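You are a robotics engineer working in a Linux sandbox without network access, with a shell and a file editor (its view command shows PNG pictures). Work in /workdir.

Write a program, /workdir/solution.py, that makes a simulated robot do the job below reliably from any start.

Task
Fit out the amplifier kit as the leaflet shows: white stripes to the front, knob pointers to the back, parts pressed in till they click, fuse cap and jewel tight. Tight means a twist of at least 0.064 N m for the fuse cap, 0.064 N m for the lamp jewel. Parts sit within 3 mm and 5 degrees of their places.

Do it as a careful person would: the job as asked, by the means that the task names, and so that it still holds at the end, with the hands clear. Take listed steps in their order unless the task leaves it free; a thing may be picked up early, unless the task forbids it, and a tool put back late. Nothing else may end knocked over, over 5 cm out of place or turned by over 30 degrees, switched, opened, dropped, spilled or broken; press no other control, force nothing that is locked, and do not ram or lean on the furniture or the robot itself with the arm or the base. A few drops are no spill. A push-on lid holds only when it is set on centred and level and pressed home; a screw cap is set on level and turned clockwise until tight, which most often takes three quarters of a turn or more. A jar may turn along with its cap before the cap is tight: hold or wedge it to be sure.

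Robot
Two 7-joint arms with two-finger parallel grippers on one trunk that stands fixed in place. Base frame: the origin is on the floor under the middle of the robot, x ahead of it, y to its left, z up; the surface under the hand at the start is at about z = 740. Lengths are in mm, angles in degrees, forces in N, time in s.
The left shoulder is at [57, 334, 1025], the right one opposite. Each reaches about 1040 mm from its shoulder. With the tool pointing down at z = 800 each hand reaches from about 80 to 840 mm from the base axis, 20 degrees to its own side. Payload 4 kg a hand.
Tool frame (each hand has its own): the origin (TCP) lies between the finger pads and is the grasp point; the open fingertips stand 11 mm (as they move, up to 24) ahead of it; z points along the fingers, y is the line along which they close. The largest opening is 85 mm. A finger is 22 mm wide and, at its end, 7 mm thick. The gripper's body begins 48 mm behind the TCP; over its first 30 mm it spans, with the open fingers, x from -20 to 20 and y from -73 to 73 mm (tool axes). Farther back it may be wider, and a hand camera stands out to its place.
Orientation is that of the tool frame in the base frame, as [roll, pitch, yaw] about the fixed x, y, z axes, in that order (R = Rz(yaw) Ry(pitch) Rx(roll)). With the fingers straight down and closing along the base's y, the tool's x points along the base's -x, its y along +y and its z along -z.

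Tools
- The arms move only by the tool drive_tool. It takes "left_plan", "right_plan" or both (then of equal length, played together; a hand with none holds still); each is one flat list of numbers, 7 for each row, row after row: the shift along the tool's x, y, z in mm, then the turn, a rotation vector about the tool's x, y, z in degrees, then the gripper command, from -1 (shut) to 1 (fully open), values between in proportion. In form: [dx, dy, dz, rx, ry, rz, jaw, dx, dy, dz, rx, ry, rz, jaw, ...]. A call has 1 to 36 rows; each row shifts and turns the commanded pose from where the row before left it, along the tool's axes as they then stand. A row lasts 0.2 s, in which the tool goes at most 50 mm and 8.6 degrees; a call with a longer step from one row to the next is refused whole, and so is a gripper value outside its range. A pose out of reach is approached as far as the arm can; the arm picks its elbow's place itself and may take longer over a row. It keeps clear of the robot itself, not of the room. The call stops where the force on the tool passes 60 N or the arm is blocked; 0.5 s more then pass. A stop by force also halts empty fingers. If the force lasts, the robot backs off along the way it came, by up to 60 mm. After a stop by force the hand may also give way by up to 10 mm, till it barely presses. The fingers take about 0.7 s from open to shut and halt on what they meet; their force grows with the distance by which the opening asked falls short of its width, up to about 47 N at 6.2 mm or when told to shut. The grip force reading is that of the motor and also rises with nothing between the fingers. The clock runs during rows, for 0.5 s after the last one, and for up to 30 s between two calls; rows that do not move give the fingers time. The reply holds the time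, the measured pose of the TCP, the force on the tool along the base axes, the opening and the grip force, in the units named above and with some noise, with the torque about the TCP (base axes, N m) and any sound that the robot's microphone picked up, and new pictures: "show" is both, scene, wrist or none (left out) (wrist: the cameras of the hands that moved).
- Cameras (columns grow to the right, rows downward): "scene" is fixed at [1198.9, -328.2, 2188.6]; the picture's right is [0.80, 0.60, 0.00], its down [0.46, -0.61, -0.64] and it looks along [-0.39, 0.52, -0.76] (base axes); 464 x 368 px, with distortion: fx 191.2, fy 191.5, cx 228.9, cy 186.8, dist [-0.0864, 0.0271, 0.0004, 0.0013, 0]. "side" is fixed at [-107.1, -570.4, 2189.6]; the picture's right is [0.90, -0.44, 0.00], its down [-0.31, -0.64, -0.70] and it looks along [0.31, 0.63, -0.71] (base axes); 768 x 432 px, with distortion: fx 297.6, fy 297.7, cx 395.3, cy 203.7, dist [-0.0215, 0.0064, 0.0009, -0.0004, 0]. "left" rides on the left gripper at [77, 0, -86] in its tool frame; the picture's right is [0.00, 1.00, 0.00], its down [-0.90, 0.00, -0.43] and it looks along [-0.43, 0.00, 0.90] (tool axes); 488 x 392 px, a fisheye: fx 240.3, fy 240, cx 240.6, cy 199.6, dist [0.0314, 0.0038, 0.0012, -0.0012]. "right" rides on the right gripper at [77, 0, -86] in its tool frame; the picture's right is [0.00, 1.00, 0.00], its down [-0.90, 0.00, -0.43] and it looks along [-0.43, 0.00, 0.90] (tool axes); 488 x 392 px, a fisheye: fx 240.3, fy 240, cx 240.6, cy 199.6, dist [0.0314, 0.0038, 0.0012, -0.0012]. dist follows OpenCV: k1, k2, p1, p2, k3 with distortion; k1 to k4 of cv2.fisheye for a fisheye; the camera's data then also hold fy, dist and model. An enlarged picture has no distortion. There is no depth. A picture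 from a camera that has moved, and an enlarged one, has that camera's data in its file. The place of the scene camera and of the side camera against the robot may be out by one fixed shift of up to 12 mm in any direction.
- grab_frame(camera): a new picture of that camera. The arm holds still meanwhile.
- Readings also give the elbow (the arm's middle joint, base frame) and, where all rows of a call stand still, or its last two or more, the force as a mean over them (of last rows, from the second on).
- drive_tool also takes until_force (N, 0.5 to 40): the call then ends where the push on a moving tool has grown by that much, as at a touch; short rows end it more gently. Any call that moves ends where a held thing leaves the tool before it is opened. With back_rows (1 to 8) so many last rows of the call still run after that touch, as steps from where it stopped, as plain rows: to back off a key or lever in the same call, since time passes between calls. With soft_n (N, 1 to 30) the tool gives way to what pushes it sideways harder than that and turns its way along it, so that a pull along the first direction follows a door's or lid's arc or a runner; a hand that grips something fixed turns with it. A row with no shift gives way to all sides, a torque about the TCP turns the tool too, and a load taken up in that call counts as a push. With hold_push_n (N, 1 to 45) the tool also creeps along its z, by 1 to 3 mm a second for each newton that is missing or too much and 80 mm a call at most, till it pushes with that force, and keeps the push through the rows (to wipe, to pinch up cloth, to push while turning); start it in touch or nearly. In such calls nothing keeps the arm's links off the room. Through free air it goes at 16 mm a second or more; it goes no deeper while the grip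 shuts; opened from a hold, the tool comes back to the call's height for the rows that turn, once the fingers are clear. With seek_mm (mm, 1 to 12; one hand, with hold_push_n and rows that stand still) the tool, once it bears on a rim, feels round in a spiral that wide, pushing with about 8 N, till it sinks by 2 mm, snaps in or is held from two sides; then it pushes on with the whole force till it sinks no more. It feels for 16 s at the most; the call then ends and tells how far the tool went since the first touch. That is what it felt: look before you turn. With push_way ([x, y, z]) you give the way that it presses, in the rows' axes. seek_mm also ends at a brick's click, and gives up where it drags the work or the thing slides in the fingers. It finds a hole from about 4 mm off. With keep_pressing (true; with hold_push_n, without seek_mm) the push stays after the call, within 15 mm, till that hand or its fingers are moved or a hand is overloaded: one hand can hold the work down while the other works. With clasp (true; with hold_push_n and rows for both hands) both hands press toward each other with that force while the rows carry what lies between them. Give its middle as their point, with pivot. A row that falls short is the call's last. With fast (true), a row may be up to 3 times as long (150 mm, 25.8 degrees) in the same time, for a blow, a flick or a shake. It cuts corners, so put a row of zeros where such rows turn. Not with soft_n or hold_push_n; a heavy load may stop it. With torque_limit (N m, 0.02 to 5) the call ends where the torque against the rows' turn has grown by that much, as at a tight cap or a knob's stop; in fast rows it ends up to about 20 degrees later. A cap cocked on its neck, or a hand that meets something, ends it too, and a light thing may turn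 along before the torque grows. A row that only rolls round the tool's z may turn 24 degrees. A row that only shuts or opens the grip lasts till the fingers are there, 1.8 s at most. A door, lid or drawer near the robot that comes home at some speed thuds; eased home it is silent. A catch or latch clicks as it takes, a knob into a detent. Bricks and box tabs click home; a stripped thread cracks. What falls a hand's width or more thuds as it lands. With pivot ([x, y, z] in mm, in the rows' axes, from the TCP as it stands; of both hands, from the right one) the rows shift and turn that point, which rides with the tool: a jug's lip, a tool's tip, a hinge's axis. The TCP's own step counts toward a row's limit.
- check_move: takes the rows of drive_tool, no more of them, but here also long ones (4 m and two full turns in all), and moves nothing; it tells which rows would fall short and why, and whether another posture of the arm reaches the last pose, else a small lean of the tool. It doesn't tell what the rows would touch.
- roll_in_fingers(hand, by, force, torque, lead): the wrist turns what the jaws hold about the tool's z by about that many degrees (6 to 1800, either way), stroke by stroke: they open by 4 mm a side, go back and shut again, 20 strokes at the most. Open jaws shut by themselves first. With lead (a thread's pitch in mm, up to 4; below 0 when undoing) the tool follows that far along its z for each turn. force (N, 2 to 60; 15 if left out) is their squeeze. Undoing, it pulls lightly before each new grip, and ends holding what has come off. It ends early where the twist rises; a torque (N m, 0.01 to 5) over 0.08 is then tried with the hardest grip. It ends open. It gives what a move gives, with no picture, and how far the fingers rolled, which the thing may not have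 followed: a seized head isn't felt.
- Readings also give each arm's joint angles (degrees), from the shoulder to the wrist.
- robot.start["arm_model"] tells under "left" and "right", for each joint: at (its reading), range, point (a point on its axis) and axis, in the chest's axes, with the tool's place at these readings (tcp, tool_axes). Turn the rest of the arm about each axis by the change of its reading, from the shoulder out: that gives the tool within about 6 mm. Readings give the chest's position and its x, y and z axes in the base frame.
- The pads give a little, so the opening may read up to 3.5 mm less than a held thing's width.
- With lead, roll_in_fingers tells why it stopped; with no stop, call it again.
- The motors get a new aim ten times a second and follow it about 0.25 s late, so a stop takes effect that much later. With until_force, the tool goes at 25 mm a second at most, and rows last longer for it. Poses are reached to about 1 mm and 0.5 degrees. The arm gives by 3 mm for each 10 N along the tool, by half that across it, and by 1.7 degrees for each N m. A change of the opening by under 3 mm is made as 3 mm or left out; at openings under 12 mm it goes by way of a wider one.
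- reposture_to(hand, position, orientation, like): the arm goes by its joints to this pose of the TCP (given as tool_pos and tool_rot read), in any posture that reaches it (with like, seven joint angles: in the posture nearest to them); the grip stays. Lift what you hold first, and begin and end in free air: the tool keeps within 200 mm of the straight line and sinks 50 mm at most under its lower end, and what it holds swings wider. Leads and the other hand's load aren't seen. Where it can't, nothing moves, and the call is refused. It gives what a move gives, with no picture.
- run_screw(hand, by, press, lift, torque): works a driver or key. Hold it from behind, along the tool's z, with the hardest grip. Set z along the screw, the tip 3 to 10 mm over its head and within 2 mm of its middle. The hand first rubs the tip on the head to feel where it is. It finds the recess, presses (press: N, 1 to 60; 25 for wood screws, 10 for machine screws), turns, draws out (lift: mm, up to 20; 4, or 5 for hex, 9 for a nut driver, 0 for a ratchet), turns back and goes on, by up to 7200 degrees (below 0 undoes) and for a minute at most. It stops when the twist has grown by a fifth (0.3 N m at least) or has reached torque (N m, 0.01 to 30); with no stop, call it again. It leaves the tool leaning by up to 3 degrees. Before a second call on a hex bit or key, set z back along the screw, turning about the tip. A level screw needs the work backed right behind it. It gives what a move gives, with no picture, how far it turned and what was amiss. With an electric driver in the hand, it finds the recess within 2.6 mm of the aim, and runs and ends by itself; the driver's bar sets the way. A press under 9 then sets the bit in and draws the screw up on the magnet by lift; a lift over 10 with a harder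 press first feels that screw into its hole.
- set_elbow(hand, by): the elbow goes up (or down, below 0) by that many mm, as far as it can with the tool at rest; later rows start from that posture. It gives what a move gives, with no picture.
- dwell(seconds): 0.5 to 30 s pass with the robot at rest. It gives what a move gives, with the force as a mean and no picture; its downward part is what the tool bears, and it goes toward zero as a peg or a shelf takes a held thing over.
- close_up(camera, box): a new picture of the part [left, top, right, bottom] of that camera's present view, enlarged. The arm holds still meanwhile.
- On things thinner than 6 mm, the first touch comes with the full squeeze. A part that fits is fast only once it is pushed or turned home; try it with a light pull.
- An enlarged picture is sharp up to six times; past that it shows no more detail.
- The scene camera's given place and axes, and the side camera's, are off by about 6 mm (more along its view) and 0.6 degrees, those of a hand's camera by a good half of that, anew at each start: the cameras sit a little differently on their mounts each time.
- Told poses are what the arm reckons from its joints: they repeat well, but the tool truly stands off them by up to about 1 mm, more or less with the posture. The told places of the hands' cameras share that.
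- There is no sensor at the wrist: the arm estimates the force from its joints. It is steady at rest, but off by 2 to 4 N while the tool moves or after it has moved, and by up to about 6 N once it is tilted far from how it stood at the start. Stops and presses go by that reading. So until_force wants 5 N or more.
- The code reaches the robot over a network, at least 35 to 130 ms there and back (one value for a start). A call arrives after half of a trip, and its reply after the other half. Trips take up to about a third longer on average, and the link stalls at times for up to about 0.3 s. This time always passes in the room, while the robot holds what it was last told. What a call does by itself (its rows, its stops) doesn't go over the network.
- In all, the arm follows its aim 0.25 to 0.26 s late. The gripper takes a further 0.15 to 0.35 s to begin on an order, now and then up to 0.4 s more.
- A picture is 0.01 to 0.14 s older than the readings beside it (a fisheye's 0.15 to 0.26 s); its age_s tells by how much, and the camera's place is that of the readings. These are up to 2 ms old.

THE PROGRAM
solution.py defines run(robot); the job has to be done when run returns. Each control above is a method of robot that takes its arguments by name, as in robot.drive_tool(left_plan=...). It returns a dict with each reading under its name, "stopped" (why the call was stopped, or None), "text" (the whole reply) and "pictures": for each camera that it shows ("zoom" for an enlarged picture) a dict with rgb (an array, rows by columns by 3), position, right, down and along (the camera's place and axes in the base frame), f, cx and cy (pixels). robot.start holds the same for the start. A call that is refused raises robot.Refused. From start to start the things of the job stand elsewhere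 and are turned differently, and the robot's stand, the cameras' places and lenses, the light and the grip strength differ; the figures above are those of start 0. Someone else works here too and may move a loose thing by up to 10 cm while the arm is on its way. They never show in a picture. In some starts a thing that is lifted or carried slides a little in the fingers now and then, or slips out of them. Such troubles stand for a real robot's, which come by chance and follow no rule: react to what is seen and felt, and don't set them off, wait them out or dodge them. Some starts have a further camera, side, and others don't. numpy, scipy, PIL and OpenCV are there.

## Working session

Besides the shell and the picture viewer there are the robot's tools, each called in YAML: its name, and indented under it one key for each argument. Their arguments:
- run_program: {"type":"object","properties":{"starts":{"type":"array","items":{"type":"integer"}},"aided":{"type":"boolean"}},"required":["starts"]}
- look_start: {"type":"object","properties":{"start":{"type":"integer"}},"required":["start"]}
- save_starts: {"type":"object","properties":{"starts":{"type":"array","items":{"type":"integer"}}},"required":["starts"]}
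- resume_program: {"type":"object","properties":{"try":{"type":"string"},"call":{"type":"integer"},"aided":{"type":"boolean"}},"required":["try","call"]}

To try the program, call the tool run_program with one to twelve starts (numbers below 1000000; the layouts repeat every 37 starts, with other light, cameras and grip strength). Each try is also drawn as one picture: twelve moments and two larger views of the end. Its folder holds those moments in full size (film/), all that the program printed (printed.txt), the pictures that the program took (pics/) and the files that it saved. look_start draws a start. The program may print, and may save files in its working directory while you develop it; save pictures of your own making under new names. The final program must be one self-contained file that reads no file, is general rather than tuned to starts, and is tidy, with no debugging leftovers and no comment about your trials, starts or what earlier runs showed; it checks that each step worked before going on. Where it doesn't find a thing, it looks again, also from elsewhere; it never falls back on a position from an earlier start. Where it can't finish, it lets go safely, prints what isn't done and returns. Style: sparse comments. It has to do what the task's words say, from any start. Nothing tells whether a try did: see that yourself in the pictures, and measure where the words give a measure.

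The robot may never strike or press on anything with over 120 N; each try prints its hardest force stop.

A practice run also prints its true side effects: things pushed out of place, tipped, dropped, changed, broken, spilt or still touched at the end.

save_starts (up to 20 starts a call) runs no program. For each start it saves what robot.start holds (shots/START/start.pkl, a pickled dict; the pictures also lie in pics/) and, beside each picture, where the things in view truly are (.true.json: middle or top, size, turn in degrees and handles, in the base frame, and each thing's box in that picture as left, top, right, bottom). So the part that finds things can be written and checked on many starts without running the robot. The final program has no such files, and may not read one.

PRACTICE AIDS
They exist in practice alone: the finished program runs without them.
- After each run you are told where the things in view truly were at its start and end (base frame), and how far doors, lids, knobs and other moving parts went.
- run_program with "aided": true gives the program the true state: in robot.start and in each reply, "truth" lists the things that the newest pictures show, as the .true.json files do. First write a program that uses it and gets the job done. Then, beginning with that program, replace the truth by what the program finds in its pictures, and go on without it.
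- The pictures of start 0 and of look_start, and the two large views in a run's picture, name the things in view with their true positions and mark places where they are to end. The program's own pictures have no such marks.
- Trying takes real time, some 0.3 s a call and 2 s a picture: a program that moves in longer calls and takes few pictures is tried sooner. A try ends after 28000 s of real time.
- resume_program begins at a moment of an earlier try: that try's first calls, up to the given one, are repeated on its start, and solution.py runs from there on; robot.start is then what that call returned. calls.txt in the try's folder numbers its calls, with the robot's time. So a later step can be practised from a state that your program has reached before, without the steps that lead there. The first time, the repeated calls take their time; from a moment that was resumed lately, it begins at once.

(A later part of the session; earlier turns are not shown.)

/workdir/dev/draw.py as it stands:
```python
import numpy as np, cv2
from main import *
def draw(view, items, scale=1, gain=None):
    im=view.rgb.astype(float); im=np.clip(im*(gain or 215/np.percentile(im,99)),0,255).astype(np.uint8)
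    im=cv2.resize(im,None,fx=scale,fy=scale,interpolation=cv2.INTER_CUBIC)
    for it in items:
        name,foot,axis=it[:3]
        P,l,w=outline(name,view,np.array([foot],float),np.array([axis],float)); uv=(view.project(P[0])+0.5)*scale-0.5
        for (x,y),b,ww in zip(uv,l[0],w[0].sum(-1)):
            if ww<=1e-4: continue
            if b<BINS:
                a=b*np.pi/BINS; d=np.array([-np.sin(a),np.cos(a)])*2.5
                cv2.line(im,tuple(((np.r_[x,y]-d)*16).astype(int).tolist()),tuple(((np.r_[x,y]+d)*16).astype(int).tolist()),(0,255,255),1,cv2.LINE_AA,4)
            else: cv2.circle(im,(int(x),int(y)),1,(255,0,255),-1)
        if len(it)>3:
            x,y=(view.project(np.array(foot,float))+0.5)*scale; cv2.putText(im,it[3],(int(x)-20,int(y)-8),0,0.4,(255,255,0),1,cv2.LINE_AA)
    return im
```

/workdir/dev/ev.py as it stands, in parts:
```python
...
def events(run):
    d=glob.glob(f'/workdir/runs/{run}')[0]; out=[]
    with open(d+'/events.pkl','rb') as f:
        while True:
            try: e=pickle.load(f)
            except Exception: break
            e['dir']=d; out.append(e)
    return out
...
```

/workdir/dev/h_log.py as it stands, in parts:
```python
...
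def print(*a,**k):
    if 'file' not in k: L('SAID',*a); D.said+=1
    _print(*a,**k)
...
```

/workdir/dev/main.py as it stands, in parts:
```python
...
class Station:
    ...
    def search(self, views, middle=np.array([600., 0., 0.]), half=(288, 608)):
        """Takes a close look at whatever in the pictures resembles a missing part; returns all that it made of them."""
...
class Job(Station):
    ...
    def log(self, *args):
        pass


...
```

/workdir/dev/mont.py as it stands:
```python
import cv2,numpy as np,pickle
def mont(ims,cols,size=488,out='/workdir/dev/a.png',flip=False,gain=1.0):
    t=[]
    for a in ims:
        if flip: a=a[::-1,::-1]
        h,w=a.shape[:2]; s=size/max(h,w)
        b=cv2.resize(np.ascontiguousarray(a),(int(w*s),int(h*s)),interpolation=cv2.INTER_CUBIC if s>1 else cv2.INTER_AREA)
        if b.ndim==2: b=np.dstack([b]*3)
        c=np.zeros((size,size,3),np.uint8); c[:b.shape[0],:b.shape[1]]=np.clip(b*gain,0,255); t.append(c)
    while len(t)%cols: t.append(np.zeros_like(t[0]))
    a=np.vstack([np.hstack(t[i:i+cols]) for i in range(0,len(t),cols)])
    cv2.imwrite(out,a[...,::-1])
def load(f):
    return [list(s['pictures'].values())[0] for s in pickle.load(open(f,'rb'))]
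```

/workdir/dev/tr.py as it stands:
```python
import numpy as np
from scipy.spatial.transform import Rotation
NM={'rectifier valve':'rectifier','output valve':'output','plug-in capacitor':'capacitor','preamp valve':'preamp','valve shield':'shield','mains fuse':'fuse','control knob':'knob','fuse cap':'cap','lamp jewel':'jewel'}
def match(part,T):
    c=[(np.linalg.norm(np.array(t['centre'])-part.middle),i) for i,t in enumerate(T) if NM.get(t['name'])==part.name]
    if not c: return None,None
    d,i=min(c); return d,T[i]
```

run_program:
  starts: [1,2,5,9,14,19,20,13]
  aided: true

```text
start 1: the program ran to its end; ended at 1768 s after 993 calls; force stops 0; side effects: none; picture: runs/035_start1/film.png
truly, at the start (base frame, mm): amplifier chassis middle [604.0, 70.0, 799.0], turned -92.0 degrees; mains fuse middle [594.0, -189.0, 762.0], turned -90.0 degrees; output valve middle [726.0, 481.0, 795.0], turned -70.0 degrees; output valve middle [726.0, 349.0, 795.0], turned -125.0 degrees; rectifier valve middle [726.0, 415.0, 797.0], turned -40.0 degrees; plug-in capacitor middle [660.0, 481.0, 782.0], turned -105.0 degrees; plug-in capacitor middle [660.0, 349.0, 782.0], turned -60.0 degrees; preamp valve middle [660.0, 415.0, 781.0], turned -140.0 degrees; preamp valve middle [540.0, 552.0, 754.0], turned -140.0 degrees; preamp valve middle [594.0, 415.0, 781.0], turned -50.0 degrees; preamp valve middle [594.0, 349.0, 781.0], turned -115.0 degrees; valve shield middle [726.0, -189.0, 786.0], turned -90.0 degrees; valve shield middle [726.0, -255.0, 786.0], turned -90.0 degrees; valve shield middle [726.0, -321.0, 786.0], turned -90.0 degrees; valve shield middle [660.0, -321.0, 786.0], turned -90.0 degrees; control knob middle [662.0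, -185.0, 755.0], turned -65.0 degrees
truly, at the end (base frame, mm): amplifier chassis middle [604.0, 70.0, 799.0], turned -92.0 degrees; mains fuse middle [540.0, 234.0, 812.0], turned -161.0 degrees; output valve middle [668.0, 67.0, 847.0], turned -93.0 degrees; output valve middle [665.0, -5.0, 847.0], turned -95.0 degrees; rectifier valve middle [671.0, 139.0, 850.0], turned -92.0 degrees; plug-in capacitor middle [590.0, -90.0, 835.0], turned -92.0 degrees; plug-in capacitor middle [602.0, 230.0, 835.0], turned -92.0 degrees; preamp valve middle [601.0, 100.0, 834.0], turned -92.0 degrees; preamp valve middle [597.0, -20.0, 834.0], turned -92.0 degrees; preamp valve middle [603.0, 160.0, 834.0], turned -91.0 degrees; preamp valve middle [599.0, 40.0, 834.0], turned -90.0 degrees; valve shield middle [597.0, -20.0, 836.0], turned 90.0 degrees; valve shield middle [603.0, 160.0, 836.0], turned -173.0 degrees; valve shield middle [599.0, 40.0, 836.0], turned 90.0 degrees; valve shield middle [601.0, 100.0, 836.0], turned 143.0 degrees; control knob middle [535.0, -18.0, 807.0], turned -92.0 degrees

start 2: the program ran to its end; ended at 2330 s after 1351 calls; force stops 0; side effects: none; picture: runs/035_start2/film.png
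truly, at the start (base frame, mm): amplifier chassis middle [589.0, 28.0, 799.0], turned -89.0 degrees; output valve middle [710.0, 425.0, 795.0], turned -68.0 degrees; output valve middle [716.0, 294.0, 795.0], turned -123.0 degrees; rectifier valve middle [713.0, 360.0, 797.0], turned -38.0 degrees; plug-in capacitor middle [726.0, 516.0, 757.0], turned -90.0 degrees; plug-in capacitor middle [650.0, 291.0, 782.0], turned -58.0 degrees; preamp valve middle [647.0, 357.0, 781.0], turned -138.0 degrees; preamp valve middle [578.0, 420.0, 781.0], turned -78.0 degrees; preamp valve middle [581.0, 354.0, 781.0], turned -48.0 degrees; preamp valve middle [584.0, 288.0, 781.0], turned -113.0 degrees; valve shield middle [750.0, -247.0, 786.0], turned -89.0 degrees; valve shield middle [751.0, -313.0, 786.0], turned -89.0 degrees; valve shield middle [752.0, -379.0, 786.0], turned -89.0 degrees; valve shield middle [686.0, -380.0, 786.0], turned -89.0 degrees; control knob middle [686.0, -244.0, 755.0], turned -64.0 degrees; control knob middle [697.0, -286.0, 755.0], turned -129.0 degrees
truly, at the end (base frame, mm): amplifier chassis middle [589.0, 28.0, 799.0], turned -89.0 degrees; output valve middle [653.0, 29.0, 847.0], turned -89.0 degrees; output valve middle [655.0, -43.0, 847.0], turned -88.0 degrees; rectifier valve middle [652.0, 101.0, 850.0], turned -89.0 degrees; plug-in capacitor middle [585.0, -132.0, 835.0], turned -88.0 degrees; plug-in capacitor middle [578.0, 188.0, 835.0], turned -89.0 degrees; preamp valve middle [586.0, -2.0, 834.0], turned -89.0 degrees; preamp valve middle [585.0, 58.0, 834.0], turned -89.0 degrees; preamp valve middle [584.0, 118.0, 834.0], turned -90.0 degrees; preamp valve middle [587.0, -62.0, 834.0], turned -90.0 degrees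; valve shield middle [586.0, -2.0, 836.0], turned 52.0 degrees; valve shield middle [585.0, 58.0, 836.0], turned 93.0 degrees; valve shield middle [587.0, -62.0, 836.0], turned 34.0 degrees; valve shield middle [584.0, 118.0, 836.0], turned 92.0 degrees; control knob middle [525.0, -63.0, 807.0], turned -92.0 degrees; control knob middle [523.0, 57.0, 807.0], turned -89.0 degrees
capacitor: it does not go in
shield: the valve under it has come loose
shield: the valve under it has come loose

start 5: the program ran to its end; ended at 2586 s after 1376 calls; force stops 0; side effects: none; picture: runs/035_start5/film.png
truly, at the start (base frame, mm): amplifier chassis middle [514.0, -20.0, 799.0], turned -17.0 degrees; output valve middle [675.0, 379.0, 795.0], turned -77.0 degrees; output valve middle [659.0, 248.0, 795.0], turned -132.0 degrees; rectifier valve middle [667.0, 313.0, 797.0], turned -47.0 degrees; plug-in capacitor middle [609.0, 387.0, 782.0], turned -112.0 degrees; plug-in capacitor middle [593.0, 256.0, 782.0], turned -67.0 degrees; preamp valve middle [601.0, 321.0, 781.0], turned -147.0 degrees; preamp valve middle [544.0, 395.0, 781.0], turned -87.0 degrees; preamp valve middle [536.0, 329.0, 781.0], turned -57.0 degrees; preamp valve middle [528.0, 264.0, 781.0], turned -122.0 degrees; valve shield middle [713.0, -294.0, 786.0], turned -90.0 degrees; valve shield middle [712.0, -359.0, 786.0], turned -90.0 degrees; valve shield middle [712.0, -425.0, 786.0], turned -90.0 degrees; valve shield middle [646.0, -425.0, 786.0], turned -90.0 degrees; control knob middle [649.0, -289.0, 755.0], turned -65.0 degrees; control knob middle [658.0, -331.0, 755.0], turned -130.0 degrees
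truly, at the end (base frame, mm): amplifier chassis middle [497.0, -36.0, 799.0], turned -24.0 degrees; output valve middle [523.0, 23.0, 847.0], turned -24.0 degrees; output valve middle [589.0, -6.0, 847.0], turned -23.0 degrees; rectifier valve middle [458.0, 52.0, 850.0], turned -24.0 degrees; plug-in capacitor middle [640.0, -108.0, 835.0], turned -24.0 degrees; plug-in capacitor middle [348.0, 22.0, 835.0], turned -24.0 degrees; preamp valve middle [414.0, -3.0, 834.0], turned -23.0 degrees; preamp valve middle [523.0, -51.0, 834.0], turned -24.0 degrees; preamp valve middle [468.0, -27.0, 834.0], turned -24.0 degrees; preamp valve middle [578.0, -76.0, 834.0], turned -24.0 degrees; valve shield middle [468.0, -27.0, 836.0], turned 154.0 degrees; valve shield middle [414.0, -3.0, 836.0], turned -130.0 degrees; valve shield middle [578.0, -76.0, 836.0], turned 151.0 degrees; valve shield middle [523.0, -51.0, 836.0], turned 155.0 degrees; control knob middle [553.0, -133.0, 807.0], turned -25.0 degrees; control knob middle [498.0, -108.0, 807.0], turned -23.0 degrees
output: it does not go in
output: it does not go in
output: the fingers met something on the way down
shield: the right hand was stopped: stopped in row 5 (right hand): the held thing left the tool; the commanded pose is now the measured one
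jewel: the right hand was stopped: stopped in row 7 (right hand): the arm was blocked; the commanded pose is now the measured one
jewel: it is not where it was
jewel: it is not where it was
jewel: it is not where it was

start 9: the program ran to its end; ended at 1664 s after 939 calls; force stops 0; side effects: none; picture: runs/035_start9/film.png
truly, at the start (base frame, mm): amplifier chassis middle [571.0, -104.0, 799.0], turned -20.0 degrees; output valve middle [723.0, 325.0, 795.0], turned -69.0 degrees; output valve middle [726.0, 193.0, 795.0], turned -124.0 degrees; rectifier valve middle [724.0, 259.0, 797.0], turned -39.0 degrees; plug-in capacitor middle [657.0, 323.0, 782.0], turned -104.0 degrees; plug-in capacitor middle [660.0, 191.0, 782.0], turned -59.0 degrees; preamp valve middle [658.0, 257.0, 781.0], turned -139.0 degrees; preamp valve middle [591.0, 321.0, 781.0], turned -79.0 degrees; preamp valve middle [593.0, 255.0, 781.0], turned -49.0 degrees; preamp valve middle [594.0, 189.0, 781.0], turned -114.0 degrees; valve shield middle [711.0, -321.0, 786.0], turned -88.0 degrees; valve shield middle [713.0, -387.0, 786.0], turned -88.0 degrees; valve shield middle [716.0, -453.0, 786.0], turned -88.0 degrees; valve shield middle [650.0, -455.0, 786.0], turned -88.0 degrees; control knob middle [647.0, -319.0, 755.0], turned -63.0 degrees; control knob middle [658.0, -361.0, 755.0], turned -128.0 degrees
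truly, at the end (base frame, mm): amplifier chassis middle [571.0, -104.0, 799.0], turned -20.0 degrees; output valve middle [593.0, -44.0, 847.0], turned -20.0 degrees; output valve middle [660.0, -69.0, 847.0], turned -21.0 degrees; rectifier valve middle [525.0, -19.0, 850.0], turned -21.0 degrees; plug-in capacitor middle [718.0, -167.0, 835.0], turned -21.0 degrees; plug-in capacitor middle [418.0, -56.0, 835.0], turned -22.0 degrees; preamp valve middle [485.0, -76.0, 834.0], turned -21.0 degrees; preamp valve middle [541.0, -97.0, 834.0], turned -21.0 degrees; preamp valve middle [597.0, -118.0, 834.0], turned -22.0 degrees; preamp valve middle [654.0, -139.0, 834.0], turned -21.0 degrees; valve shield middle [485.0, -76.0, 836.0], turned -143.0 degrees; valve shield middle [597.0, -118.0, 836.0], turned 157.0 degrees; valve shield middle [654.0, -139.0, 836.0], turned 157.0 degrees; valve shield middle [541.0, -97.0, 836.0], turned 161.0 degrees; control knob middle [632.0, -197.0, 807.0], turned -20.0 degrees; control knob middle [519.0, -155.0, 807.0], turned -21.0 degrees

start 14: the program ran to its end; ended at 3187 s after 1811 calls; force stops 0; side effects: none; picture: runs/035_start14/film.png
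truly, at the start (base frame, mm): amplifier chassis middle [533.0, -17.0, 799.0], turned -87.0 degrees; output valve middle [676.0, 381.0, 795.0], turned -70.0 degrees; output valve middle [693.0, 145.0, 758.0], turned -1.0 degrees; rectifier valve middle [676.0, 315.0, 797.0], turned -40.0 degrees; plug-in capacitor middle [610.0, 381.0, 782.0], turned -105.0 degrees; plug-in capacitor middle [610.0, 249.0, 782.0], turned -60.0 degrees; preamp valve middle [610.0, 315.0, 781.0], turned -140.0 degrees; preamp valve middle [544.0, 381.0, 781.0], turned -80.0 degrees; preamp valve middle [491.0, 417.0, 754.0], turned 179.0 degrees; preamp valve middle [486.0, 251.0, 754.0], turned -29.0 degrees; valve shield middle [660.0, -286.0, 786.0], turned -88.0 degrees; valve shield middle [662.0, -351.0, 786.0], turned -88.0 degrees; valve shield middle [665.0, -417.0, 786.0], turned -88.0 degrees; valve shield middle [599.0, -420.0, 786.0], turned -88.0 degrees; control knob middle [596.0, -284.0, 755.0], turned -63.0 degrees; control knob middle [607.0, -326.0, 755.0], turned -128.0 degrees
truly, at the end (base frame, mm): amplifier chassis middle [531.0, -18.0, 799.0], turned -87.0 degrees; output valve middle [595.0, -14.0, 847.0], turned -85.0 degrees; output valve middle [599.0, -86.0, 847.0], turned -86.0 degrees; rectifier valve middle [591.0, 57.0, 850.0], turned -87.0 degrees; plug-in capacitor middle [532.0, -178.0, 835.0], turned -87.0 degrees; plug-in capacitor middle [515.0, 141.0, 835.0], turned -87.0 degrees; preamp valve middle [522.0, 72.0, 834.0], turned -87.0 degrees; preamp valve middle [526.0, 12.0, 834.0], turned -86.0 degrees; preamp valve middle [532.0, -108.0, 834.0], turned -86.0 degrees; preamp valve middle [529.0, -48.0, 834.0], turned -87.0 degrees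; valve shield middle [532.0, -108.0, 836.0], turned 146.0 degrees; valve shield middle [526.0, 12.0, 836.0], turned 120.0 degrees; valve shield middle [529.0, -48.0, 836.0], turned 128.0 degrees; valve shield middle [522.0, 72.0, 836.0], turned -53.0 degrees; control knob middle [471.0, -112.0, 807.0], turned -87.0 degrees; control knob middle [464.0, 8.0, 807.0], turned -86.0 degrees
shield: the valve under it has come loose
shield: the right hand was stopped: stopped in row 7 (right hand): the held thing left the tool; the commanded pose is now the measured one
shield: the valve under it has come loose
shield: the valve under it has come loose
shield: the valve under it has come loose
shield: the valve under it has come loose
cap: it does not go in

start 19: the program ran to its end; ended at 1763 s after 1000 calls; force stops 0; side effects: none; picture: runs/035_start19/film.png
truly, at the start (base frame, mm): amplifier chassis middle [617.0, -47.0, 799.0], turned -24.0 degrees; output valve middle [777.0, 318.0, 795.0], turned -70.0 degrees; output valve middle [777.0, 186.0, 795.0], turned -125.0 degrees; rectifier valve middle [777.0, 252.0, 797.0], turned -40.0 degrees; plug-in capacitor middle [711.0, 319.0, 782.0], turned -105.0 degrees; plug-in capacitor middle [711.0, 187.0, 782.0], turned -60.0 degrees; preamp valve middle [711.0, 253.0, 781.0], turned -140.0 degrees; preamp valve middle [645.0, 319.0, 781.0], turned -80.0 degrees; preamp valve middle [589.0, 232.0, 754.0], turned 0.0 degrees; preamp valve middle [645.0, 187.0, 781.0], turned -115.0 degrees; valve shield middle [795.0, -337.0, 786.0], turned -97.0 degrees; valve shield middle [787.0, -402.0, 786.0], turned -97.0 degrees; valve shield middle [779.0, -468.0, 786.0], turned -97.0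 degrees; valve shield middle [713.0, -459.0, 786.0], turned -97.0 degrees; control knob middle [732.0, -325.0, 755.0], turned -72.0 degrees; control knob middle [737.0, -368.0, 755.0], turned -137.0 degrees
truly, at the end (base frame, mm): amplifier chassis middle [617.0, -47.0, 799.0], turned -24.0 degrees; output valve middle [643.0, 12.0, 847.0], turned -25.0 degrees; output valve middle [709.0, -17.0, 847.0], turned -25.0 degrees; rectifier valve middle [577.0, 41.0, 850.0], turned -24.0 degrees; plug-in capacitor middle [760.0, -119.0, 835.0], turned -24.0 degrees; plug-in capacitor middle [468.0, 11.0, 835.0], turned -24.0 degrees; preamp valve middle [533.0, -14.0, 834.0], turned -24.0 degrees; preamp valve middle [588.0, -38.0, 834.0], turned -24.0 degrees; preamp valve middle [698.0, -87.0, 834.0], turned -24.0 degrees; preamp valve middle [643.0, -62.0, 834.0], turned -26.0 degrees; valve shield middle [588.0, -38.0, 836.0], turned 29.0 degrees; valve shield middle [643.0, -62.0, 836.0], turned 39.0 degrees; valve shield middle [698.0, -87.0, 836.0], turned -65.0 degrees; valve shield middle [533.0, -14.0, 836.0], turned 150.0 degrees; control knob middle [673.0, -143.0, 807.0], turned -24.0 degrees; control knob middle [563.0, -95.0, 807.0], turned -24.0 degrees

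start 20: the program ran to its end; ended at 2436 s after 1484 calls; force stops 0; side effects: none; picture: runs/035_start20/film.png
truly, at the start (base frame, mm): amplifier chassis middle [715.0, -120.0, 799.0], turned 80.0 degrees; mains fuse middle [633.0, -394.0, 762.0], turned -87.0 degrees; output valve middle [776.0, 281.0, 795.0], turned -70.0 degrees; output valve middle [776.0, 149.0, 795.0], turned -125.0 degrees; rectifier valve middle [776.0, 215.0, 797.0], turned -40.0 degrees; plug-in capacitor middle [710.0, 281.0, 782.0], turned -105.0 degrees; plug-in capacitor middle [710.0, 149.0, 782.0], turned -60.0 degrees; preamp valve middle [710.0, 215.0, 781.0], turned -140.0 degrees; preamp valve middle [591.0, 225.0, 754.0], turned -9.0 degrees; preamp valve middle [767.0, 362.0, 754.0], turned 68.0 degrees; preamp valve middle [644.0, 149.0, 781.0], turned -115.0 degrees; valve shield middle [765.0, -386.0, 786.0], turned -87.0 degrees; valve shield middle [769.0, -452.0, 786.0], turned -87.0 degrees; valve shield middle [779.0, -527.0, 786.0], turned -30.0 degrees; valve shield middle [706.0, -522.0, 786.0], turned -87.0 degrees; control knob middle [701.0, -386.0, 755.0], turned -62.0 degrees
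truly, at the end (base frame, mm): amplifier chassis middle [713.0, -121.0, 799.0], turned 80.0 degrees; mains fuse middle [753.0, -293.0, 812.0], turned -95.0 degrees; output valve middle [663.0, -38.0, 847.0], turned 80.0 degrees; output valve middle [651.0, -109.0, 847.0], turned 81.0 degrees; rectifier valve middle [638.0, -180.0, 850.0], turned 79.0 degrees; plug-in capacitor middle [693.0, -279.0, 835.0], turned 79.0 degrees; plug-in capacitor middle [750.0, 35.0, 835.0], turned 80.0 degrees; preamp valve middle [712.0, -151.0, 834.0], turned 79.0 degrees; preamp valve middle [733.0, -33.0, 834.0], turned 79.0 degrees; preamp valve middle [701.0, -210.0, 834.0], turned 80.0 degrees; valve shield middle [712.0, -151.0, 836.0], turned -102.0 degrees; valve shield middle [723.0, -92.0, 836.0], turned -32.0 degrees; valve shield middle [733.0, -33.0, 836.0], turned 24.0 degrees; valve shield middle [701.0, -210.0, 836.0], turned -96.0 degrees; control knob middle [784.0, -103.0, 807.0], turned 80.0 degrees; control knob middle [794.0, -44.0, 807.0], turned 80.0 degrees

start 13: the program ran to its end; ended at 3041 s after 1553 calls; force stops 0; side effects: none; picture: runs/035_start13/film.png
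truly, at the start (base frame, mm): amplifier chassis middle [532.0, -55.0, 799.0], turned -7.0 degrees; mains fuse middle [530.0, -394.0, 762.0], turned -80.0 degrees; output valve middle [709.0, 337.0, 759.0], turned 157.0 degrees; output valve middle [676.0, 149.0, 795.0], turned -125.0 degrees; rectifier valve middle [676.0, 215.0, 797.0], turned -40.0 degrees; plug-in capacitor middle [610.0, 281.0, 782.0], turned -105.0 degrees; plug-in capacitor middle [610.0, 149.0, 782.0], turned -60.0 degrees; preamp valve middle [610.0, 215.0, 781.0], turned -140.0 degrees; preamp valve middle [593.0, 379.0, 754.0], turned 57.0 degrees; preamp valve middle [544.0, 215.0, 781.0], turned -50.0 degrees; preamp valve middle [488.0, 137.0, 754.0], turned 178.0 degrees; valve shield middle [660.0, -372.0, 786.0], turned -80.0 degrees; valve shield middle [671.0, -437.0, 786.0], turned -80.0 degrees; valve shield middle [682.0, -502.0, 786.0], turned -80.0 degrees; valve shield middle [617.0, -513.0, 786.0], turned -80.0 degrees; control knob middle [597.0, -379.0, 755.0], turned -55.0 degrees
truly, at the end (base frame, mm): amplifier chassis middle [532.0, -55.0, 799.0], turned -7.0 degrees; mains fuse middle [363.0, -105.0, 812.0], turned -95.0 degrees; output valve middle [611.0, 0.0, 847.0], turned -6.0 degrees; output valve middle [540.0, 8.0, 847.0], turned -8.0 degrees; rectifier valve middle [468.0, 17.0, 850.0], turned -7.0 degrees; plug-in capacitor middle [690.0, -82.0, 835.0], turned -6.0 degrees; plug-in capacitor middle [372.0, -44.0, 835.0], turned -6.0 degrees; preamp valve middle [502.0, -56.0, 834.0], turned -6.0 degrees; preamp valve middle [561.0, -63.0, 834.0], turned -6.0 degrees; preamp valve middle [442.0, -49.0, 834.0], turned -7.0 degrees; preamp valve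 middle [621.0, -70.0, 834.0], turned -7.0 degrees; valve shield middle [442.0, -49.0, 836.0], turned -132.0 degrees; valve shield middle [502.0, -56.0, 836.0], turned -105.0 degrees; valve shield middle [621.0, -70.0, 836.0], turned -177.0 degrees; valve shield middle [561.0, -63.0, 836.0], turned -177.0 degrees; control knob middle [614.0, -131.0, 807.0], turned -8.0 degrees
output: the left hand was stopped: stopped in row 5 (left hand): the held thing left the tool; the commanded pose is now the measured one
output: it does not go in
output: it does not go in
output: the left hand was stopped: stopped in row 5 (left hand): the held thing left the tool; the commanded pose is now the measured one
capacitor: it does not go in
capacitor: it does not go in
capacitor: its mark is not to be seen
capacitor: its mark is not to be seen
capacitor: it is not where it was
preamp: it is not where it was
```

```bash
cd /workdir; for s in 1 2 5 9 14 19 20 13; do echo "== $s: $(grep -c DONE runs/035_start$s/log.txt) done; $(tail -1 runs/035_start$s/log.txt)"; awk '/RESEAT/{n=$0; k=0} /pull/{k++; l=$0} /  aim/{if(k){print "  ",substr(n,13,32),k; k=0}}' runs/035_start$s/log.txt | tr '\n' ';' | sed 's/RESEAT//g; s/  */ /g'; echo; done; grep -A12 -m3 RESEAT runs/035_start1/log.txt | cut -c1-130 | grep -E "RESEAT|pull|pop"
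```

```text
== 1: 26 done;  993 1767.5 end 2262 cpu 46 MB 377
 ('rectifier', -72, 64) Fa 4; ('output', 0, 64) False 2; ('rectifier', -72, 64) Fa 3; ('capacitor', -160, -8) F 3; ('preamp', -90, -4) False 2; ('knob', -90, -66) False 3;
== 2: 29 done; 1351 2330.3 end 2981 cpu 57 MB 385
 ('rectifier', -72, 64) Fa 3; ('output', 0, 64) False 3; ('output', 72, 64) True 2; ('capacitor', -160, -8) F 3; ('preamp', -90, -4) False 2; ('output', 0, 64) False 2; ('preamp', 30, -4) False 2; ('output', 72, 64) False 4; ('preamp', 90, -4) False 3; ('knob', -90, -66) False 4;
== 5: 26 done; 1376 2586.0 end 3227 cpu 87 MB 378
 ('rectifier', -72, 64) Fa 2; ('output', 0, 64) False 2; ('output', 0, 64) True 2; ('capacitor', -160, -8) F 3; ('preamp', -90, -4) False 2; ('knob', -90, -66) False 3;
== 9: 25 done;  939 1664.1 end 2107 cpu 35 MB 357
 ('rectifier', -72, 64) Fa 2; ('output', 0, 64) False 3; ('output', 72, 64) True 2; ('capacitor', -160, -8) F 3; ('preamp', -90, -4) False 3; ('knob', -90, -66) False 3;
== 14: 36 done; 1811 3186.9 end 4275 cpu 91 MB 406
 ('rectifier', -72, 64) Fa 3; ('output', 0, 64) False 2; ('capacitor', -160, -8) F 2; ('preamp', -90, -4) False 2; ('preamp', -90, -4) False 2; ('preamp', -30, -4) False 3; ('preamp', -90, -4) False 2; ('preamp', -30, -4) False 2; ('preamp', -90, -4) False 2; ('preamp', -30, -4) False 3; ('preamp', -30, -4) False 3; ('shield', -90, -4) False 2; ('output', 72, 64) False 3; ('preamp', 90, -4) False 2; ('knob', -90, -66) False 3;
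== 19: 25 done; 1000 1763.1 end 2170 cpu 56 MB 400
 ('rectifier', -72, 64) Fa 2; ('output', 0, 64) False 3; ('output', 72, 64) True 2; ('capacitor', -160, -8) F 3; ('preamp', -90, -4) False 3; ('knob', -90, -66) False 4;
== 20: 26 done; 1484 2435.8 end 3092 cpu 81 MB 393
 ('rectifier', -72, 64) Fa 3; ('output', 0, 64) False 3; ('capacitor', -160, -8) F 3; ('preamp', -90, -4) False 4; ('knob', -90, -66) False 10; ('shield', -90, -4) False 5;
== 13: 25 done; 1553 3040.6 end 3826 cpu 102 MB 400
 ('rectifier', -72, 64) Fa 3; ('output', 0, 64) True 2; ('output', 0, 64) False 3; ('capacitor', -160, -8) F 2; ('preamp', -90, -4) False 3; ('knob', -90, -66) False 3;
 118  221.3 RESEAT ('rectifier', -72, 64) False
 125  233.3   pull [0. 0. 0.] [ 2.1 -3.9 -3.9] 1.9
 126  234.9   pull [0.  0.  0.1] [ 3.4 -4.5 -9.4] 1.9
 127  236.5   pull [0.  0.  0.1] [  4.8  -4.9 -15.1] 1.9
 128  238.1    drive [672.7 139.6 883.7] F [-0.4  0.2  1. ] w 42.1 pop 
 128  238.1   pull [ 0.7  0.4 15. ] [-0.4  0.2  1. ] 1.9
 167  298.4 RESEAT ('output', 0, 64) False
 173  308.8    drive [667.6  67.5 871. ] F [ 1.  -0.7  0.7] w 36.7 pop 
 174  310.4   pull [0.2 0.1 3.3] [ 1.1 -0.8 -0.4] 0.7
 175  312.0   pull [0.  0.  7.4] [ 0.7 -0.5 -0.8] 0.7
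 191  333.7 RESEAT ('rectifier', -72, 64) False
 198  345.8   pull [0. 0. 0.] [ 0.8 -0.6 -6.2] 1.5
 199  347.4   pull [0. 0. 0.] [  1.6  -0.9 -14.1] 1.5
 200  349.2    drive [670.7 139.5 880.7] F [ 0.3 -1.5  1.1] w 42.5 pop 
 200  349.2   pull [ 0.6  0.7 12.3] [ 0.3 -1.5  1.1] 1.5
```

```bash
cd /workdir; for s in 1 2 5 9 14 19 20 13; do echo "== $s"; grep pull runs/035_start$s/log.txt | awk '{gsub(/[\[\]]/," "); f=$10-$9; if(f>m)m=f; if($1-p>1&&NR>1){printf "%.0f ",mm; mm=0} if(f>mm)mm=f; p=$1} END{print mm, "max",m}'; grep -E "heard" runs/035_start$s/log.txt | head -3; done; grep -n -B32 -A3 -m1 "SAID shield" runs/035_start2/log.txt | cut -c1-170
```

```text
== 1
17 2 16 18 11 18.9 max 18.9
== 2
11 15 7 15 11 4 10 11 4 15 16 20.5 max 20.5
== 5
12 8 3 22 12 19.2 max 22
== 9
11 16 6 20 11 15.2 max 19.9
== 14
17 10 12 12 4 12 17 5 12 12 28 3 16 4 18 11 5 12 10 15.8 max 28.2
== 19
8 17 9 18 17 21.4 max 21.4
== 20
17 16 17 17 16 16.4 max 17.2
== 13
17 8 18 13 16 14.1 max 17.8
260- 609 1000.7 DONE ('shield', -90, -4)
261- 609 1000.7 LEG shield [ 750. -314.  786.] R [ 0. 20. 64.] spin 320.0 cost 2 ('shield', -30, -4) 1102
262- 614 1011.4   reach shield 1.50 moved [1.2 0.8 0. ] err [ 0.5 -0.2  0. ] tilt 0/0
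263- 617 1017.5   took w 36.3
264- 621 1027.2   aim [ 0.76 -1.25] fresh 3 err [ 0.6 -0.3 -0.2] tilt 0/0
265- 624 1034.7    drive until=8 [586.2  55.6 878.6] F [-2.3  1.1  2.8] w 36.1  the force on the tool changed by as much as w
266- 626 1038.7    drive until=8 [585.5  57.2 865.1] F [-1.5  0.4  2.3] w 36.1  the force on the tool changed by as much as w
267- 626 1038.7   set_in True off [-0.7  0.8  1.6]
268- 627 1040.9    drive hold_=25 [584.9  57.  864. ] F [-8.1 -5.1 25.1] w 36.1 snap 
269- 628 1043.1    drive hold_=5 [584.9  57.  864. ] F [-3.6 -1.   5.3] w 36.1  
270- 630 1046.5 DONE ('shield', -30, -4)
271- 630 1046.5 LEG shield [ 752. -380.  786.] R [-4. 20. 64.] spin 5.0 cost 3 ('shield', 30, -4) 1169
272- 633 1052.5   reach shield 1.52 moved [0.8 1.5 0. ] err [1.  0.5 0. ] tilt 0/0
273- 636 1059.0   took w 36.8
274- 640 1067.6   aim [ 0.57 -1.03] fresh 3 err [ 0.8 -1.3 -0.3] tilt 0/0
275- 643 1075.1    drive until=8 [587.6  -3.4 878.1] F [-0.8  0.1  3.4] w 36.3  the force on the tool changed by as much as w
276- 645 1077.9    drive until=8 [587.3  -4.3 878.3] F [-0.8 -0.5  1.9] w 36.3  the force on the tool changed by as much as w
277- 647 1080.8    drive until=8 [587.8  -4.2 878. ] F [-1.4 -0.1  2.3] w 36.3  the force on the tool changed by as much as w
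278- 649 1083.6    drive until=8 [587.2  -3.7 878.2] F [-0.3 -0.9  2.4] w 36.3  the force on the tool changed by as much as w
279- 651 1086.5    drive until=8 [588.   -3.2 878.1] F [-0.7 -0.8  1.2] w 36.3  the force on the tool changed by as much as w
280- 653 1089.4    drive until=8 [587.3  -2.5 877.9] F [-0.6 -0.4  2.3] w 36.3  the force on the tool changed by as much as w
281- 655 1092.2    drive until=8 [586.3  -3.8 878.1] F [-1.4 -0.9  2.4] w 36.3  the force on the tool changed by as much as w
282- 657 1095.0    drive until=8 [588.1  -3.5 878. ] F [-2.1 -0.6  1.9] w 36.3  the force on the tool changed by as much as w
283- 659 1097.7    drive until=8 [588.3  -3.2 877.9] F [-3.7  0.9  2.5] w 36.3  the force on the tool changed by as much as w
284- 661 1100.5    drive until=8 [588.   -4.2 878. ] F [-3.1  0.9  2.9] w 36.3  the force on the tool changed by as much as w
285- 663 1103.4    drive until=8 [588.4  -3.9 877.8] F [-1.  -0.6  1.5] w 36.3 pop the force on the tool changed by as much as w
286- 664 1104.6    drive [586.2  -2.8 881.5] F [ 0.1 -0.9  0.7] w 36.3 snap 
287- 665 1107.3    drive until=8 [586.9  -2.7 864.8] F [-0.9 -0.8  2.8] w 36.3  the force on the tool changed by as much as w
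288- 665 1107.3   set_in True off [-1.1  1.1  1.9]
289- 666 1109.5    drive hold_=5 [586.8  -2.6 864.7] F [-1.4 -1.   5.7] w 36.3  
290- 667 1111.1   pull [ 0.  -0.3  1.8] [-0.5 -0.2  1.5] 5.7
291- 668 1112.7   pull [ 0.1 -0.4  6.1] [-0.3 -0.5  1.2] 5.7
292: 668 1112.7 SAID shield: the valve under it has come loose
293- 668 1112.7 RECOVER
294- 675 1128.2    drive until=8 [ 751.7 -379.2  812.8] F [-1.3 -0.5  1.9] w 36.3  the force on the tool changed by as much as w
295- 675 1128.2   set_in True off [-0.4 -0.  -1. ]
```

```bash
cd /workdir/dev; cat ev.py | head -40; cat > t40.py <<'EOF'
import re,sys,numpy as np
from ev import *
def nums(s): return np.array([float(x) for x in re.findall(r'-?\d+\.?\d*',s)])
for run in sys.argv[1:]:
    E=[e for e in events(run) if e['kind']=='aim']; out=[]; cur=None
    for l in open(f'/workdir/runs/{run}/log.txt'):
        if 'LEG' in l or 'RESEAT' in l: cur=dict(l=l,n=0,pop='') if "('shield'" in l else None
        if not cur: continue
        if 'reach' in l: cur['mv']=nums(l.split('moved')[1])[:2]
        if ' aim ' in l: cur['call']=int(l.split()[0]); cur['aim']=nums(l.split('aim')[1])[:2]
        if 'until=8' in l: cur['n']+=1
        if 'pop' in l: cur['pop']+='P'
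        if 'snap' in l and 'hold_' not in l: cur['pop']+='s'
        if 'set_in' in l and 'call' in cur:
            e=[e for e in E if e['call']==cur['call']][0]; R=e['views'][0]['R']; off=nums(l.split('off')[1])
            print(run[-7:],re.search(r"\] ([LR]) \[ ?(-?\d+)",cur['l']).groups() if 'LEG' in cur['l'] else 'RS',cur['l'].split("('shield',")[1][:4],'n',cur['n'],cur['pop'],'off',off[:2],'tool',(np.r_[off[:2],0]@R)[:2].round(1),'aim',cur['aim'].round(1),'mv',(np.r_[cur['mv'],0]).round(1)[:2]); cur=None
EOF
python t40.py 035_start{1,2,5,9,14,19,20,13}
```

```text
import sys, json, pickle, glob, time
sys.path.insert(0,'/workdir/dev')
from mont import *
from main import *
from draw import draw
from tr import *
from PIL import Image
np.set_printoptions(precision=2,suppress=True,linewidth=200)
def events(run):
    d=glob.glob(f'/workdir/runs/{run}')[0]; out=[]
    with open(d+'/events.pkl','rb') as f:
        while True:
            try: e=pickle.load(f)
            except Exception: break
            e['dir']=d; out.append(e)
    return out
@lru_cache(None)
def picmap(d):
    calls=[int(l.split()[0]) for l in open(d+'/calls.txt') if 'close_up' in l]
    pics=sorted(int(f.split('/')[-1].split('_')[0]) for f in glob.glob(d+'/pics/*_zoom.json'))
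    return dict(zip(calls,pics))
def view(e,v=-1):
    if isinstance(v,int): v=e['views'][v]
    b=f"{e['dir']}/pics/{picmap(e['dir'])[v['call']]:03d}_zoom"
    j=json.load(open(b+'.json')); pic={k:(np.array(x) if isinstance(x,list) else x) for k,x in j.items()}
    pic['rgb']=np.array(Image.open(b+'.png').convert('RGB'))
    c=Camera(); c.fix=v['fix']; c.cast=v['cast']
    w=View(pic,c); w.p,w.R,w.w,w.hand,w.call=v['p'],v['R'],v['w'],v['hand'],v['call']
    return w
def views(e): return [view(e,v) for v in e['views']]
def part(t): return Part(*t)
def bench(e):
    b=Bench(); b.chassis,b.block,b.tray,b.stand=[f and Frame(*f) for f in e['frames']]; b.back=e['back']; b.parts=[Part(*p) for p in e['parts']]
    return b
_start1 ('R', '12')  -90 n 2  off [ 0.5 -0.6] tool [-0.3 -0.7] aim [0.6 1.1] mv [-0.5 -0.2]
_start1 ('R', '-4')  -30 n 4  off [-0.4 -0.9] tool [-0.9  0.5] aim [0.6 0.9] mv [-0.5 -0.2]
_start1 ('R', '0')  30, n 1  off [-0.5 -0.9] tool [-0.2 -1. ] aim [0.6 1.4] mv [ 0.5 -1.5]
_start1 ('R', '0')  90, n 4  off [-0.3 -1.2] tool [-0.6 -1.1] aim [0.4 1.4] mv [ 0. -1.]
_start2 ('R', '4')  -90 n 2  off [-1.4  0.4] tool [1.2 0.8] aim [ 0.9 -0.9] mv [0.  0.8]
_start2 ('R', '0')  -30 n 2  off [-0.7  0.8] tool [1.  0.2] aim [ 0.8 -1.2] mv [1.2 0.8]
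_start2 ('R', '-4')  30, n 12 Ps off [-1.1  1.1] tool [1.5 0.3] aim [ 0.6 -1. ] mv [0.8 1.5]
_start2 ('R', '-4')  30, n 5  off [-0.7  0.4] tool [ 0.8 -0.1] aim [ 0.5 -1.1] mv [0.8 0.8]
_start2 ('R', '-4')  90, n 16 Ps off [-1.6  0.3] tool [ 1.5 -0.6] aim [ 0.6 -1.1] mv [0.  1.2]
_start2 ('R', '-4')  90, n 3  off [-0.8  0.8] tool [1.1 0.2] aim [ 0.4 -1. ] mv [0.5 1. ]
_start5 ('R', '0')  -90 n 1  off [-0.6  1.2] tool [-1.3  0.3] aim [-0.   0.2] mv [ 1.2 -0.5]
_start5 ('R', '0')  -30 n 2  off [ 0.6 -0.7] tool [ 0.9 -0.3] aim [-0.2  0.8] mv [0.2 0.5]
_start5 ('R', '0')  30, n 1  off [0.3 0. ] tool [ 0.1 -0.3] aim [0.2 0.1] mv [0.2 0. ]
_start5 ('R', '0')  90, n 1  off [0.5 0.3] tool [-0.1 -0.6] aim [0.1 0.2] mv [1.  0.2]
_start9 ('R', '0')  -90 n 5  off [-0.6  0.3] tool [-0.3  0.6] aim [ 0.2 -0.6] mv [1.2 0. ]
_start9 ('R', '0')  -30 n 2  off [-0.7 -0. ] tool [-0.2  0.7] aim [-0.   0.1] mv [0.8 1. ]
_start9 ('R', '0')  30, n 2  off [-0.7  0.4] tool [-0.6  0.5] aim [ 0.1 -0. ] mv [1. 1.]
_start9 ('R', '0')  90, n 1  off [-0.3 -0.8] tool [0.7 0.5] aim [0.2 0. ] mv [1. 1.]
start14 ('R', '0')  -90 n 12 Ps off [ 0.8 -0.2] tool [-0.8 -0.2] aim [-0.4  0. ] mv [1. 0.]
start14 ('R', '0')  -90 n 15 Ps off [ 2.6 -0.7] tool [-2.6 -0.8] aim [-0.3 -0.1] mv [1.  0.2]
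start14 ('R', '0')  -90 n 23 P off [ 1.3 -0.7] tool [-1.3 -0.8] aim [-0.2  0.1] mv [0.2 0.2]
start14 ('R', '0')  -90 n 2  off [ 0.9 -0.7] tool [-0.9 -0.7] aim [-1.8 -0.8] mv [0.2 0. ]
start14 ('R', '0')  -30 n 31 Ps off [-0.4 -1.7] tool [-0.7 -1.6] aim [-1.8 -0.8] mv [0.5 0. ]
start14 RS  -90 n 3 P off [-0.2 -0. ] tool [ 0.2 -0. ] aim [ 0.1 -0.7] mv [ 0.2 -0.2]
start14 ('R', '0')  -30 n 5  off [ 1.2 -0.9] tool [-1.5 -0. ] aim [-0.2 -0.4] mv [0.2 0.2]
start14 ('R', '0')  30, n 3  off [ 1.7 -1.8] tool [-2.4 -0.4] aim [-0.4 -0.3] mv [-0.2  0.2]
start14 ('R', '0')  90, n 9 Ps off [ 1.3 -1.2] tool [-1.8 -0.2] aim [-0.6 -0.2] mv [0. 0.]
start14 ('R', '0')  90, n 4  off [ 1.2 -0.8] tool [-1.4  0.1] aim [-0.4 -0.4] mv [0.5 0.5]
start19 ('R', '0')  -90 n 1  off [0.4 0.3] tool [-0.3 -0.4] aim [ 0.2 -0.1] mv [0.5 1. ]
start19 ('R', '12')  -30 n 1  off [ 0.1 -0.1] tool [ 0.1 -0.1] aim [ 0.1 -0.1] mv [0.2 0.5]
start19 ('R', '8')  30, n 1  off [ 0.7 -0.2] tool [ 0.3 -0.6] aim [0.1 0.2] mv [0.2 0.2]
start19 ('R', '-8')  90, n 2  off [-0.1  0.2] tool [-0.  -0.2] aim [0.1 0.1] mv [0.5 0.5]
start20 ('R', '0')  -90 n 1  off [ 0.4 -0.3] tool [0.4 0.2] aim [0.2 0.1] mv [1.2 0. ]
start20 ('R', '-4')  -30 n 1  off [-0.1 -0.1] tool [-0.   0.1] aim [0.2 0.1] mv [ 0.5 -0.2]
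start20 ('R', '-8')  30, n 2  off [-0.   0.2] tool [ 0.1 -0.1] aim [ 0.2 -0. ] mv [0.8 0.2]
start20 ('R', '-12')  90, n 1  off [0.  0.4] tool [ 0.3 -0.3] aim [0.2 0.1] mv [0.2 0. ]
start20 RS  -90 n 2 P off [ 0.8 -1. ] tool [1.1 0.7] aim [-1.  -0.3] mv [-2.2 -0.2]
start13 ('R', '0')  -90 n 1  off [-0.2  0.2] tool [-0.2  0.2] aim [-0.1 -0.2] mv [0.8 0.5]
start13 ('R', '0')  -30 n 1  off [-0.  -0.1] tool [0.1 0.1] aim [ 0.1 -0.2] mv [0.5 0. ]
start13 ('R', '0')  30, n 3  off [-0.  1.] tool [-0.8 -0.6] aim [-0.  -0.2] mv [0.  0.8]
start13 ('R', '0')  90, n 3  off [-0.8  0.6] tool [-0.9  0.3] aim [0.1 0. ] mv [1.  0.2]
```

```bash
cd /workdir; f=runs/035_start5/log.txt; grep -n "SAID" $f | cut -c1-90; n=$(grep -n -m1 "SAID output" $f | cut -d: -f1); sed -n "$((n-36)),$((n+2))p" $f | cut -c1-150
```

```text
68: 187  352.5 SAID output: it does not go in
127: 297  567.0 SAID output: it does not go in
158: 375  774.2 SAID output: the fingers met something on the way down
327: 728 1385.9 SAID shield: the right hand was stopped: stopped in row 5 (right hand): th
392: 941 1851.1 SAID jewel: the right hand was stopped: stopped in row 7 (right hand): the
402:1011 1957.0 SAID jewel: it is not where it was
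408:1026 1976.3 SAID jewel: it is not where it was
414:1041 1996.3 SAID jewel: it is not where it was
 129  218.2   reach output 1.18 moved [-1.2 -0.8  0. ] err [ 0.5 -1.4 -0.2] tilt 0/0 dyaw -0
 132  225.1   took w 36.9
 136  231.6   hold w 36.9 was err [-0.7 -0.6  0.1] tilt 0/0 dyaw -0 | turned 0.1
 137  231.6   aim [ 2.08 -0.86] fresh 5 err [-0.7 -0.6  0.1] tilt 0/0 dyaw 0
 140  237.8    drive until=8 [534.   41.3 872.8] F [0.  0.6 1.2] w 36.9  the force on the tool changed by as much as w
 140  237.8   set_in True off [-0.8  1.   1.4]
 141  237.8   hold w 36.9 was err [-0.1 -1.  -0. ] tilt 0/0 dyaw 0 | turned -0.3
 142  240.1    drive hold_=25 [533.6  41.8 871.4] F [-8.4  6.8 24.3] w 36.9 snap 
 143  242.3    drive hold_=5 [533.6  41.8 871.4] F [-3.2  3.   3.6] w 36.9  
 148  248.8  mark output (0, 64) 1 err [-0.2  0.1  0. ] tilt 0/0 dyaw -0 wanted 0.1
 148  248.8 DONE ('output', 0, 64)
 148  248.8 FORCE ('output', 0, 64)
 148  248.8 RESEAT ('output', 0, 64) False
 151  252.8   reach output 1.13 moved [ 1.2 -1.8  0. ] err [ 1.  -1.6  0. ] tilt 0/0 dyaw -0
 154  259.4   took w 36.9
 155  261.0   pull [0. 0. 0.] [-2.5  0.9 -6.9] 1.4
 156  262.7    drive [533.9  40.9 879.8] F [-0.1 -0.4  0.1] w 36.9 pop 
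 156  262.7   pull [ 0.5 -0.3  7.9] [-0.1 -0.4  0.1] 1.4
 160  266.6   hold w 36.9 was err [ 1.  -0.3 -7. ] tilt 1/0 dyaw -0 | turned -2.0
 161  266.6   aim [ 1.53 -1.02] fresh 4 err [ 1.  -0.3 -7. ] tilt 1/0 dyaw -2
 164  272.2    drive until=8 [534.2  40.8 879.8] F [-4.   0.7  1.3] w 36.9  the force on the tool changed by as much as w
 165  289.4    drive hold_=10 seek_=3 [534.1  42.5 879.7] F [-1.7 -0.6  8.7] w 36.9  
 166  291.6    drive hold_=4 [534.3  42.6 879.9] F [-2.  -1.1  4.8] w 36.9  
 166  291.6   set_in False off [-0.9  0.5  8.4]
 169  294.8   hold w 36.9 was err [ 1.1 -0.1 -7.3] tilt 1/0 dyaw -3 | turned 1.7
 170  294.8   aim [ 1.43 -1.04] fresh 4 err [ 1.1 -0.1 -7.3] tilt 1/0 dyaw -1
 173  300.5    drive until=8 [533.8  41.  879.6] F [-0.6  0.9  1. ] w 36.9  the force on the tool changed by as much as w
 174  317.7    drive hold_=10 seek_=6 [532.6  40.3 879.4] F [3.1 3.4 5.8] w 36.9  
 175  319.9    drive hold_=4 [532.5  40.4 879.4] F [3.2 3.  3.9] w 36.9  
 175  319.9   set_in False off [-1.3 -0.1  7.9]
 178  323.1   hold w 36.9 was err [ 1.4 -0.2 -7.3] tilt 1/0 dyaw -1 | turned 0.0
 179  323.1   aim [ 1.18 -1.14] fresh 4 err [ 1.4 -0.2 -7.3] tilt 1/0 dyaw -1
 183  329.9    drive until=8 [533.3  40.5 879.9] F [-1.5  0.2  0.7] w 36.9  the force on the tool changed by as much as w
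 184  347.1    drive hold_=10 seek_=10 [530.9  42.9 879.6] F [ 8.  -7.7  3.8] w 36.9  
 185  349.3    drive hold_=4 [530.8  42.9 879.8] F [ 8.4 -7.4  3.7] w 36.9  
 185  349.3   set_in False off [-1.6  0.5  8.4]
 187  352.5 SAID output: it does not go in
 187  352.5 RECOVER
 192  359.2   hold w 36.9 was err [ 0.4  0.1 -6.8] tilt 1/0 dyaw -1 | turned -0.6
```

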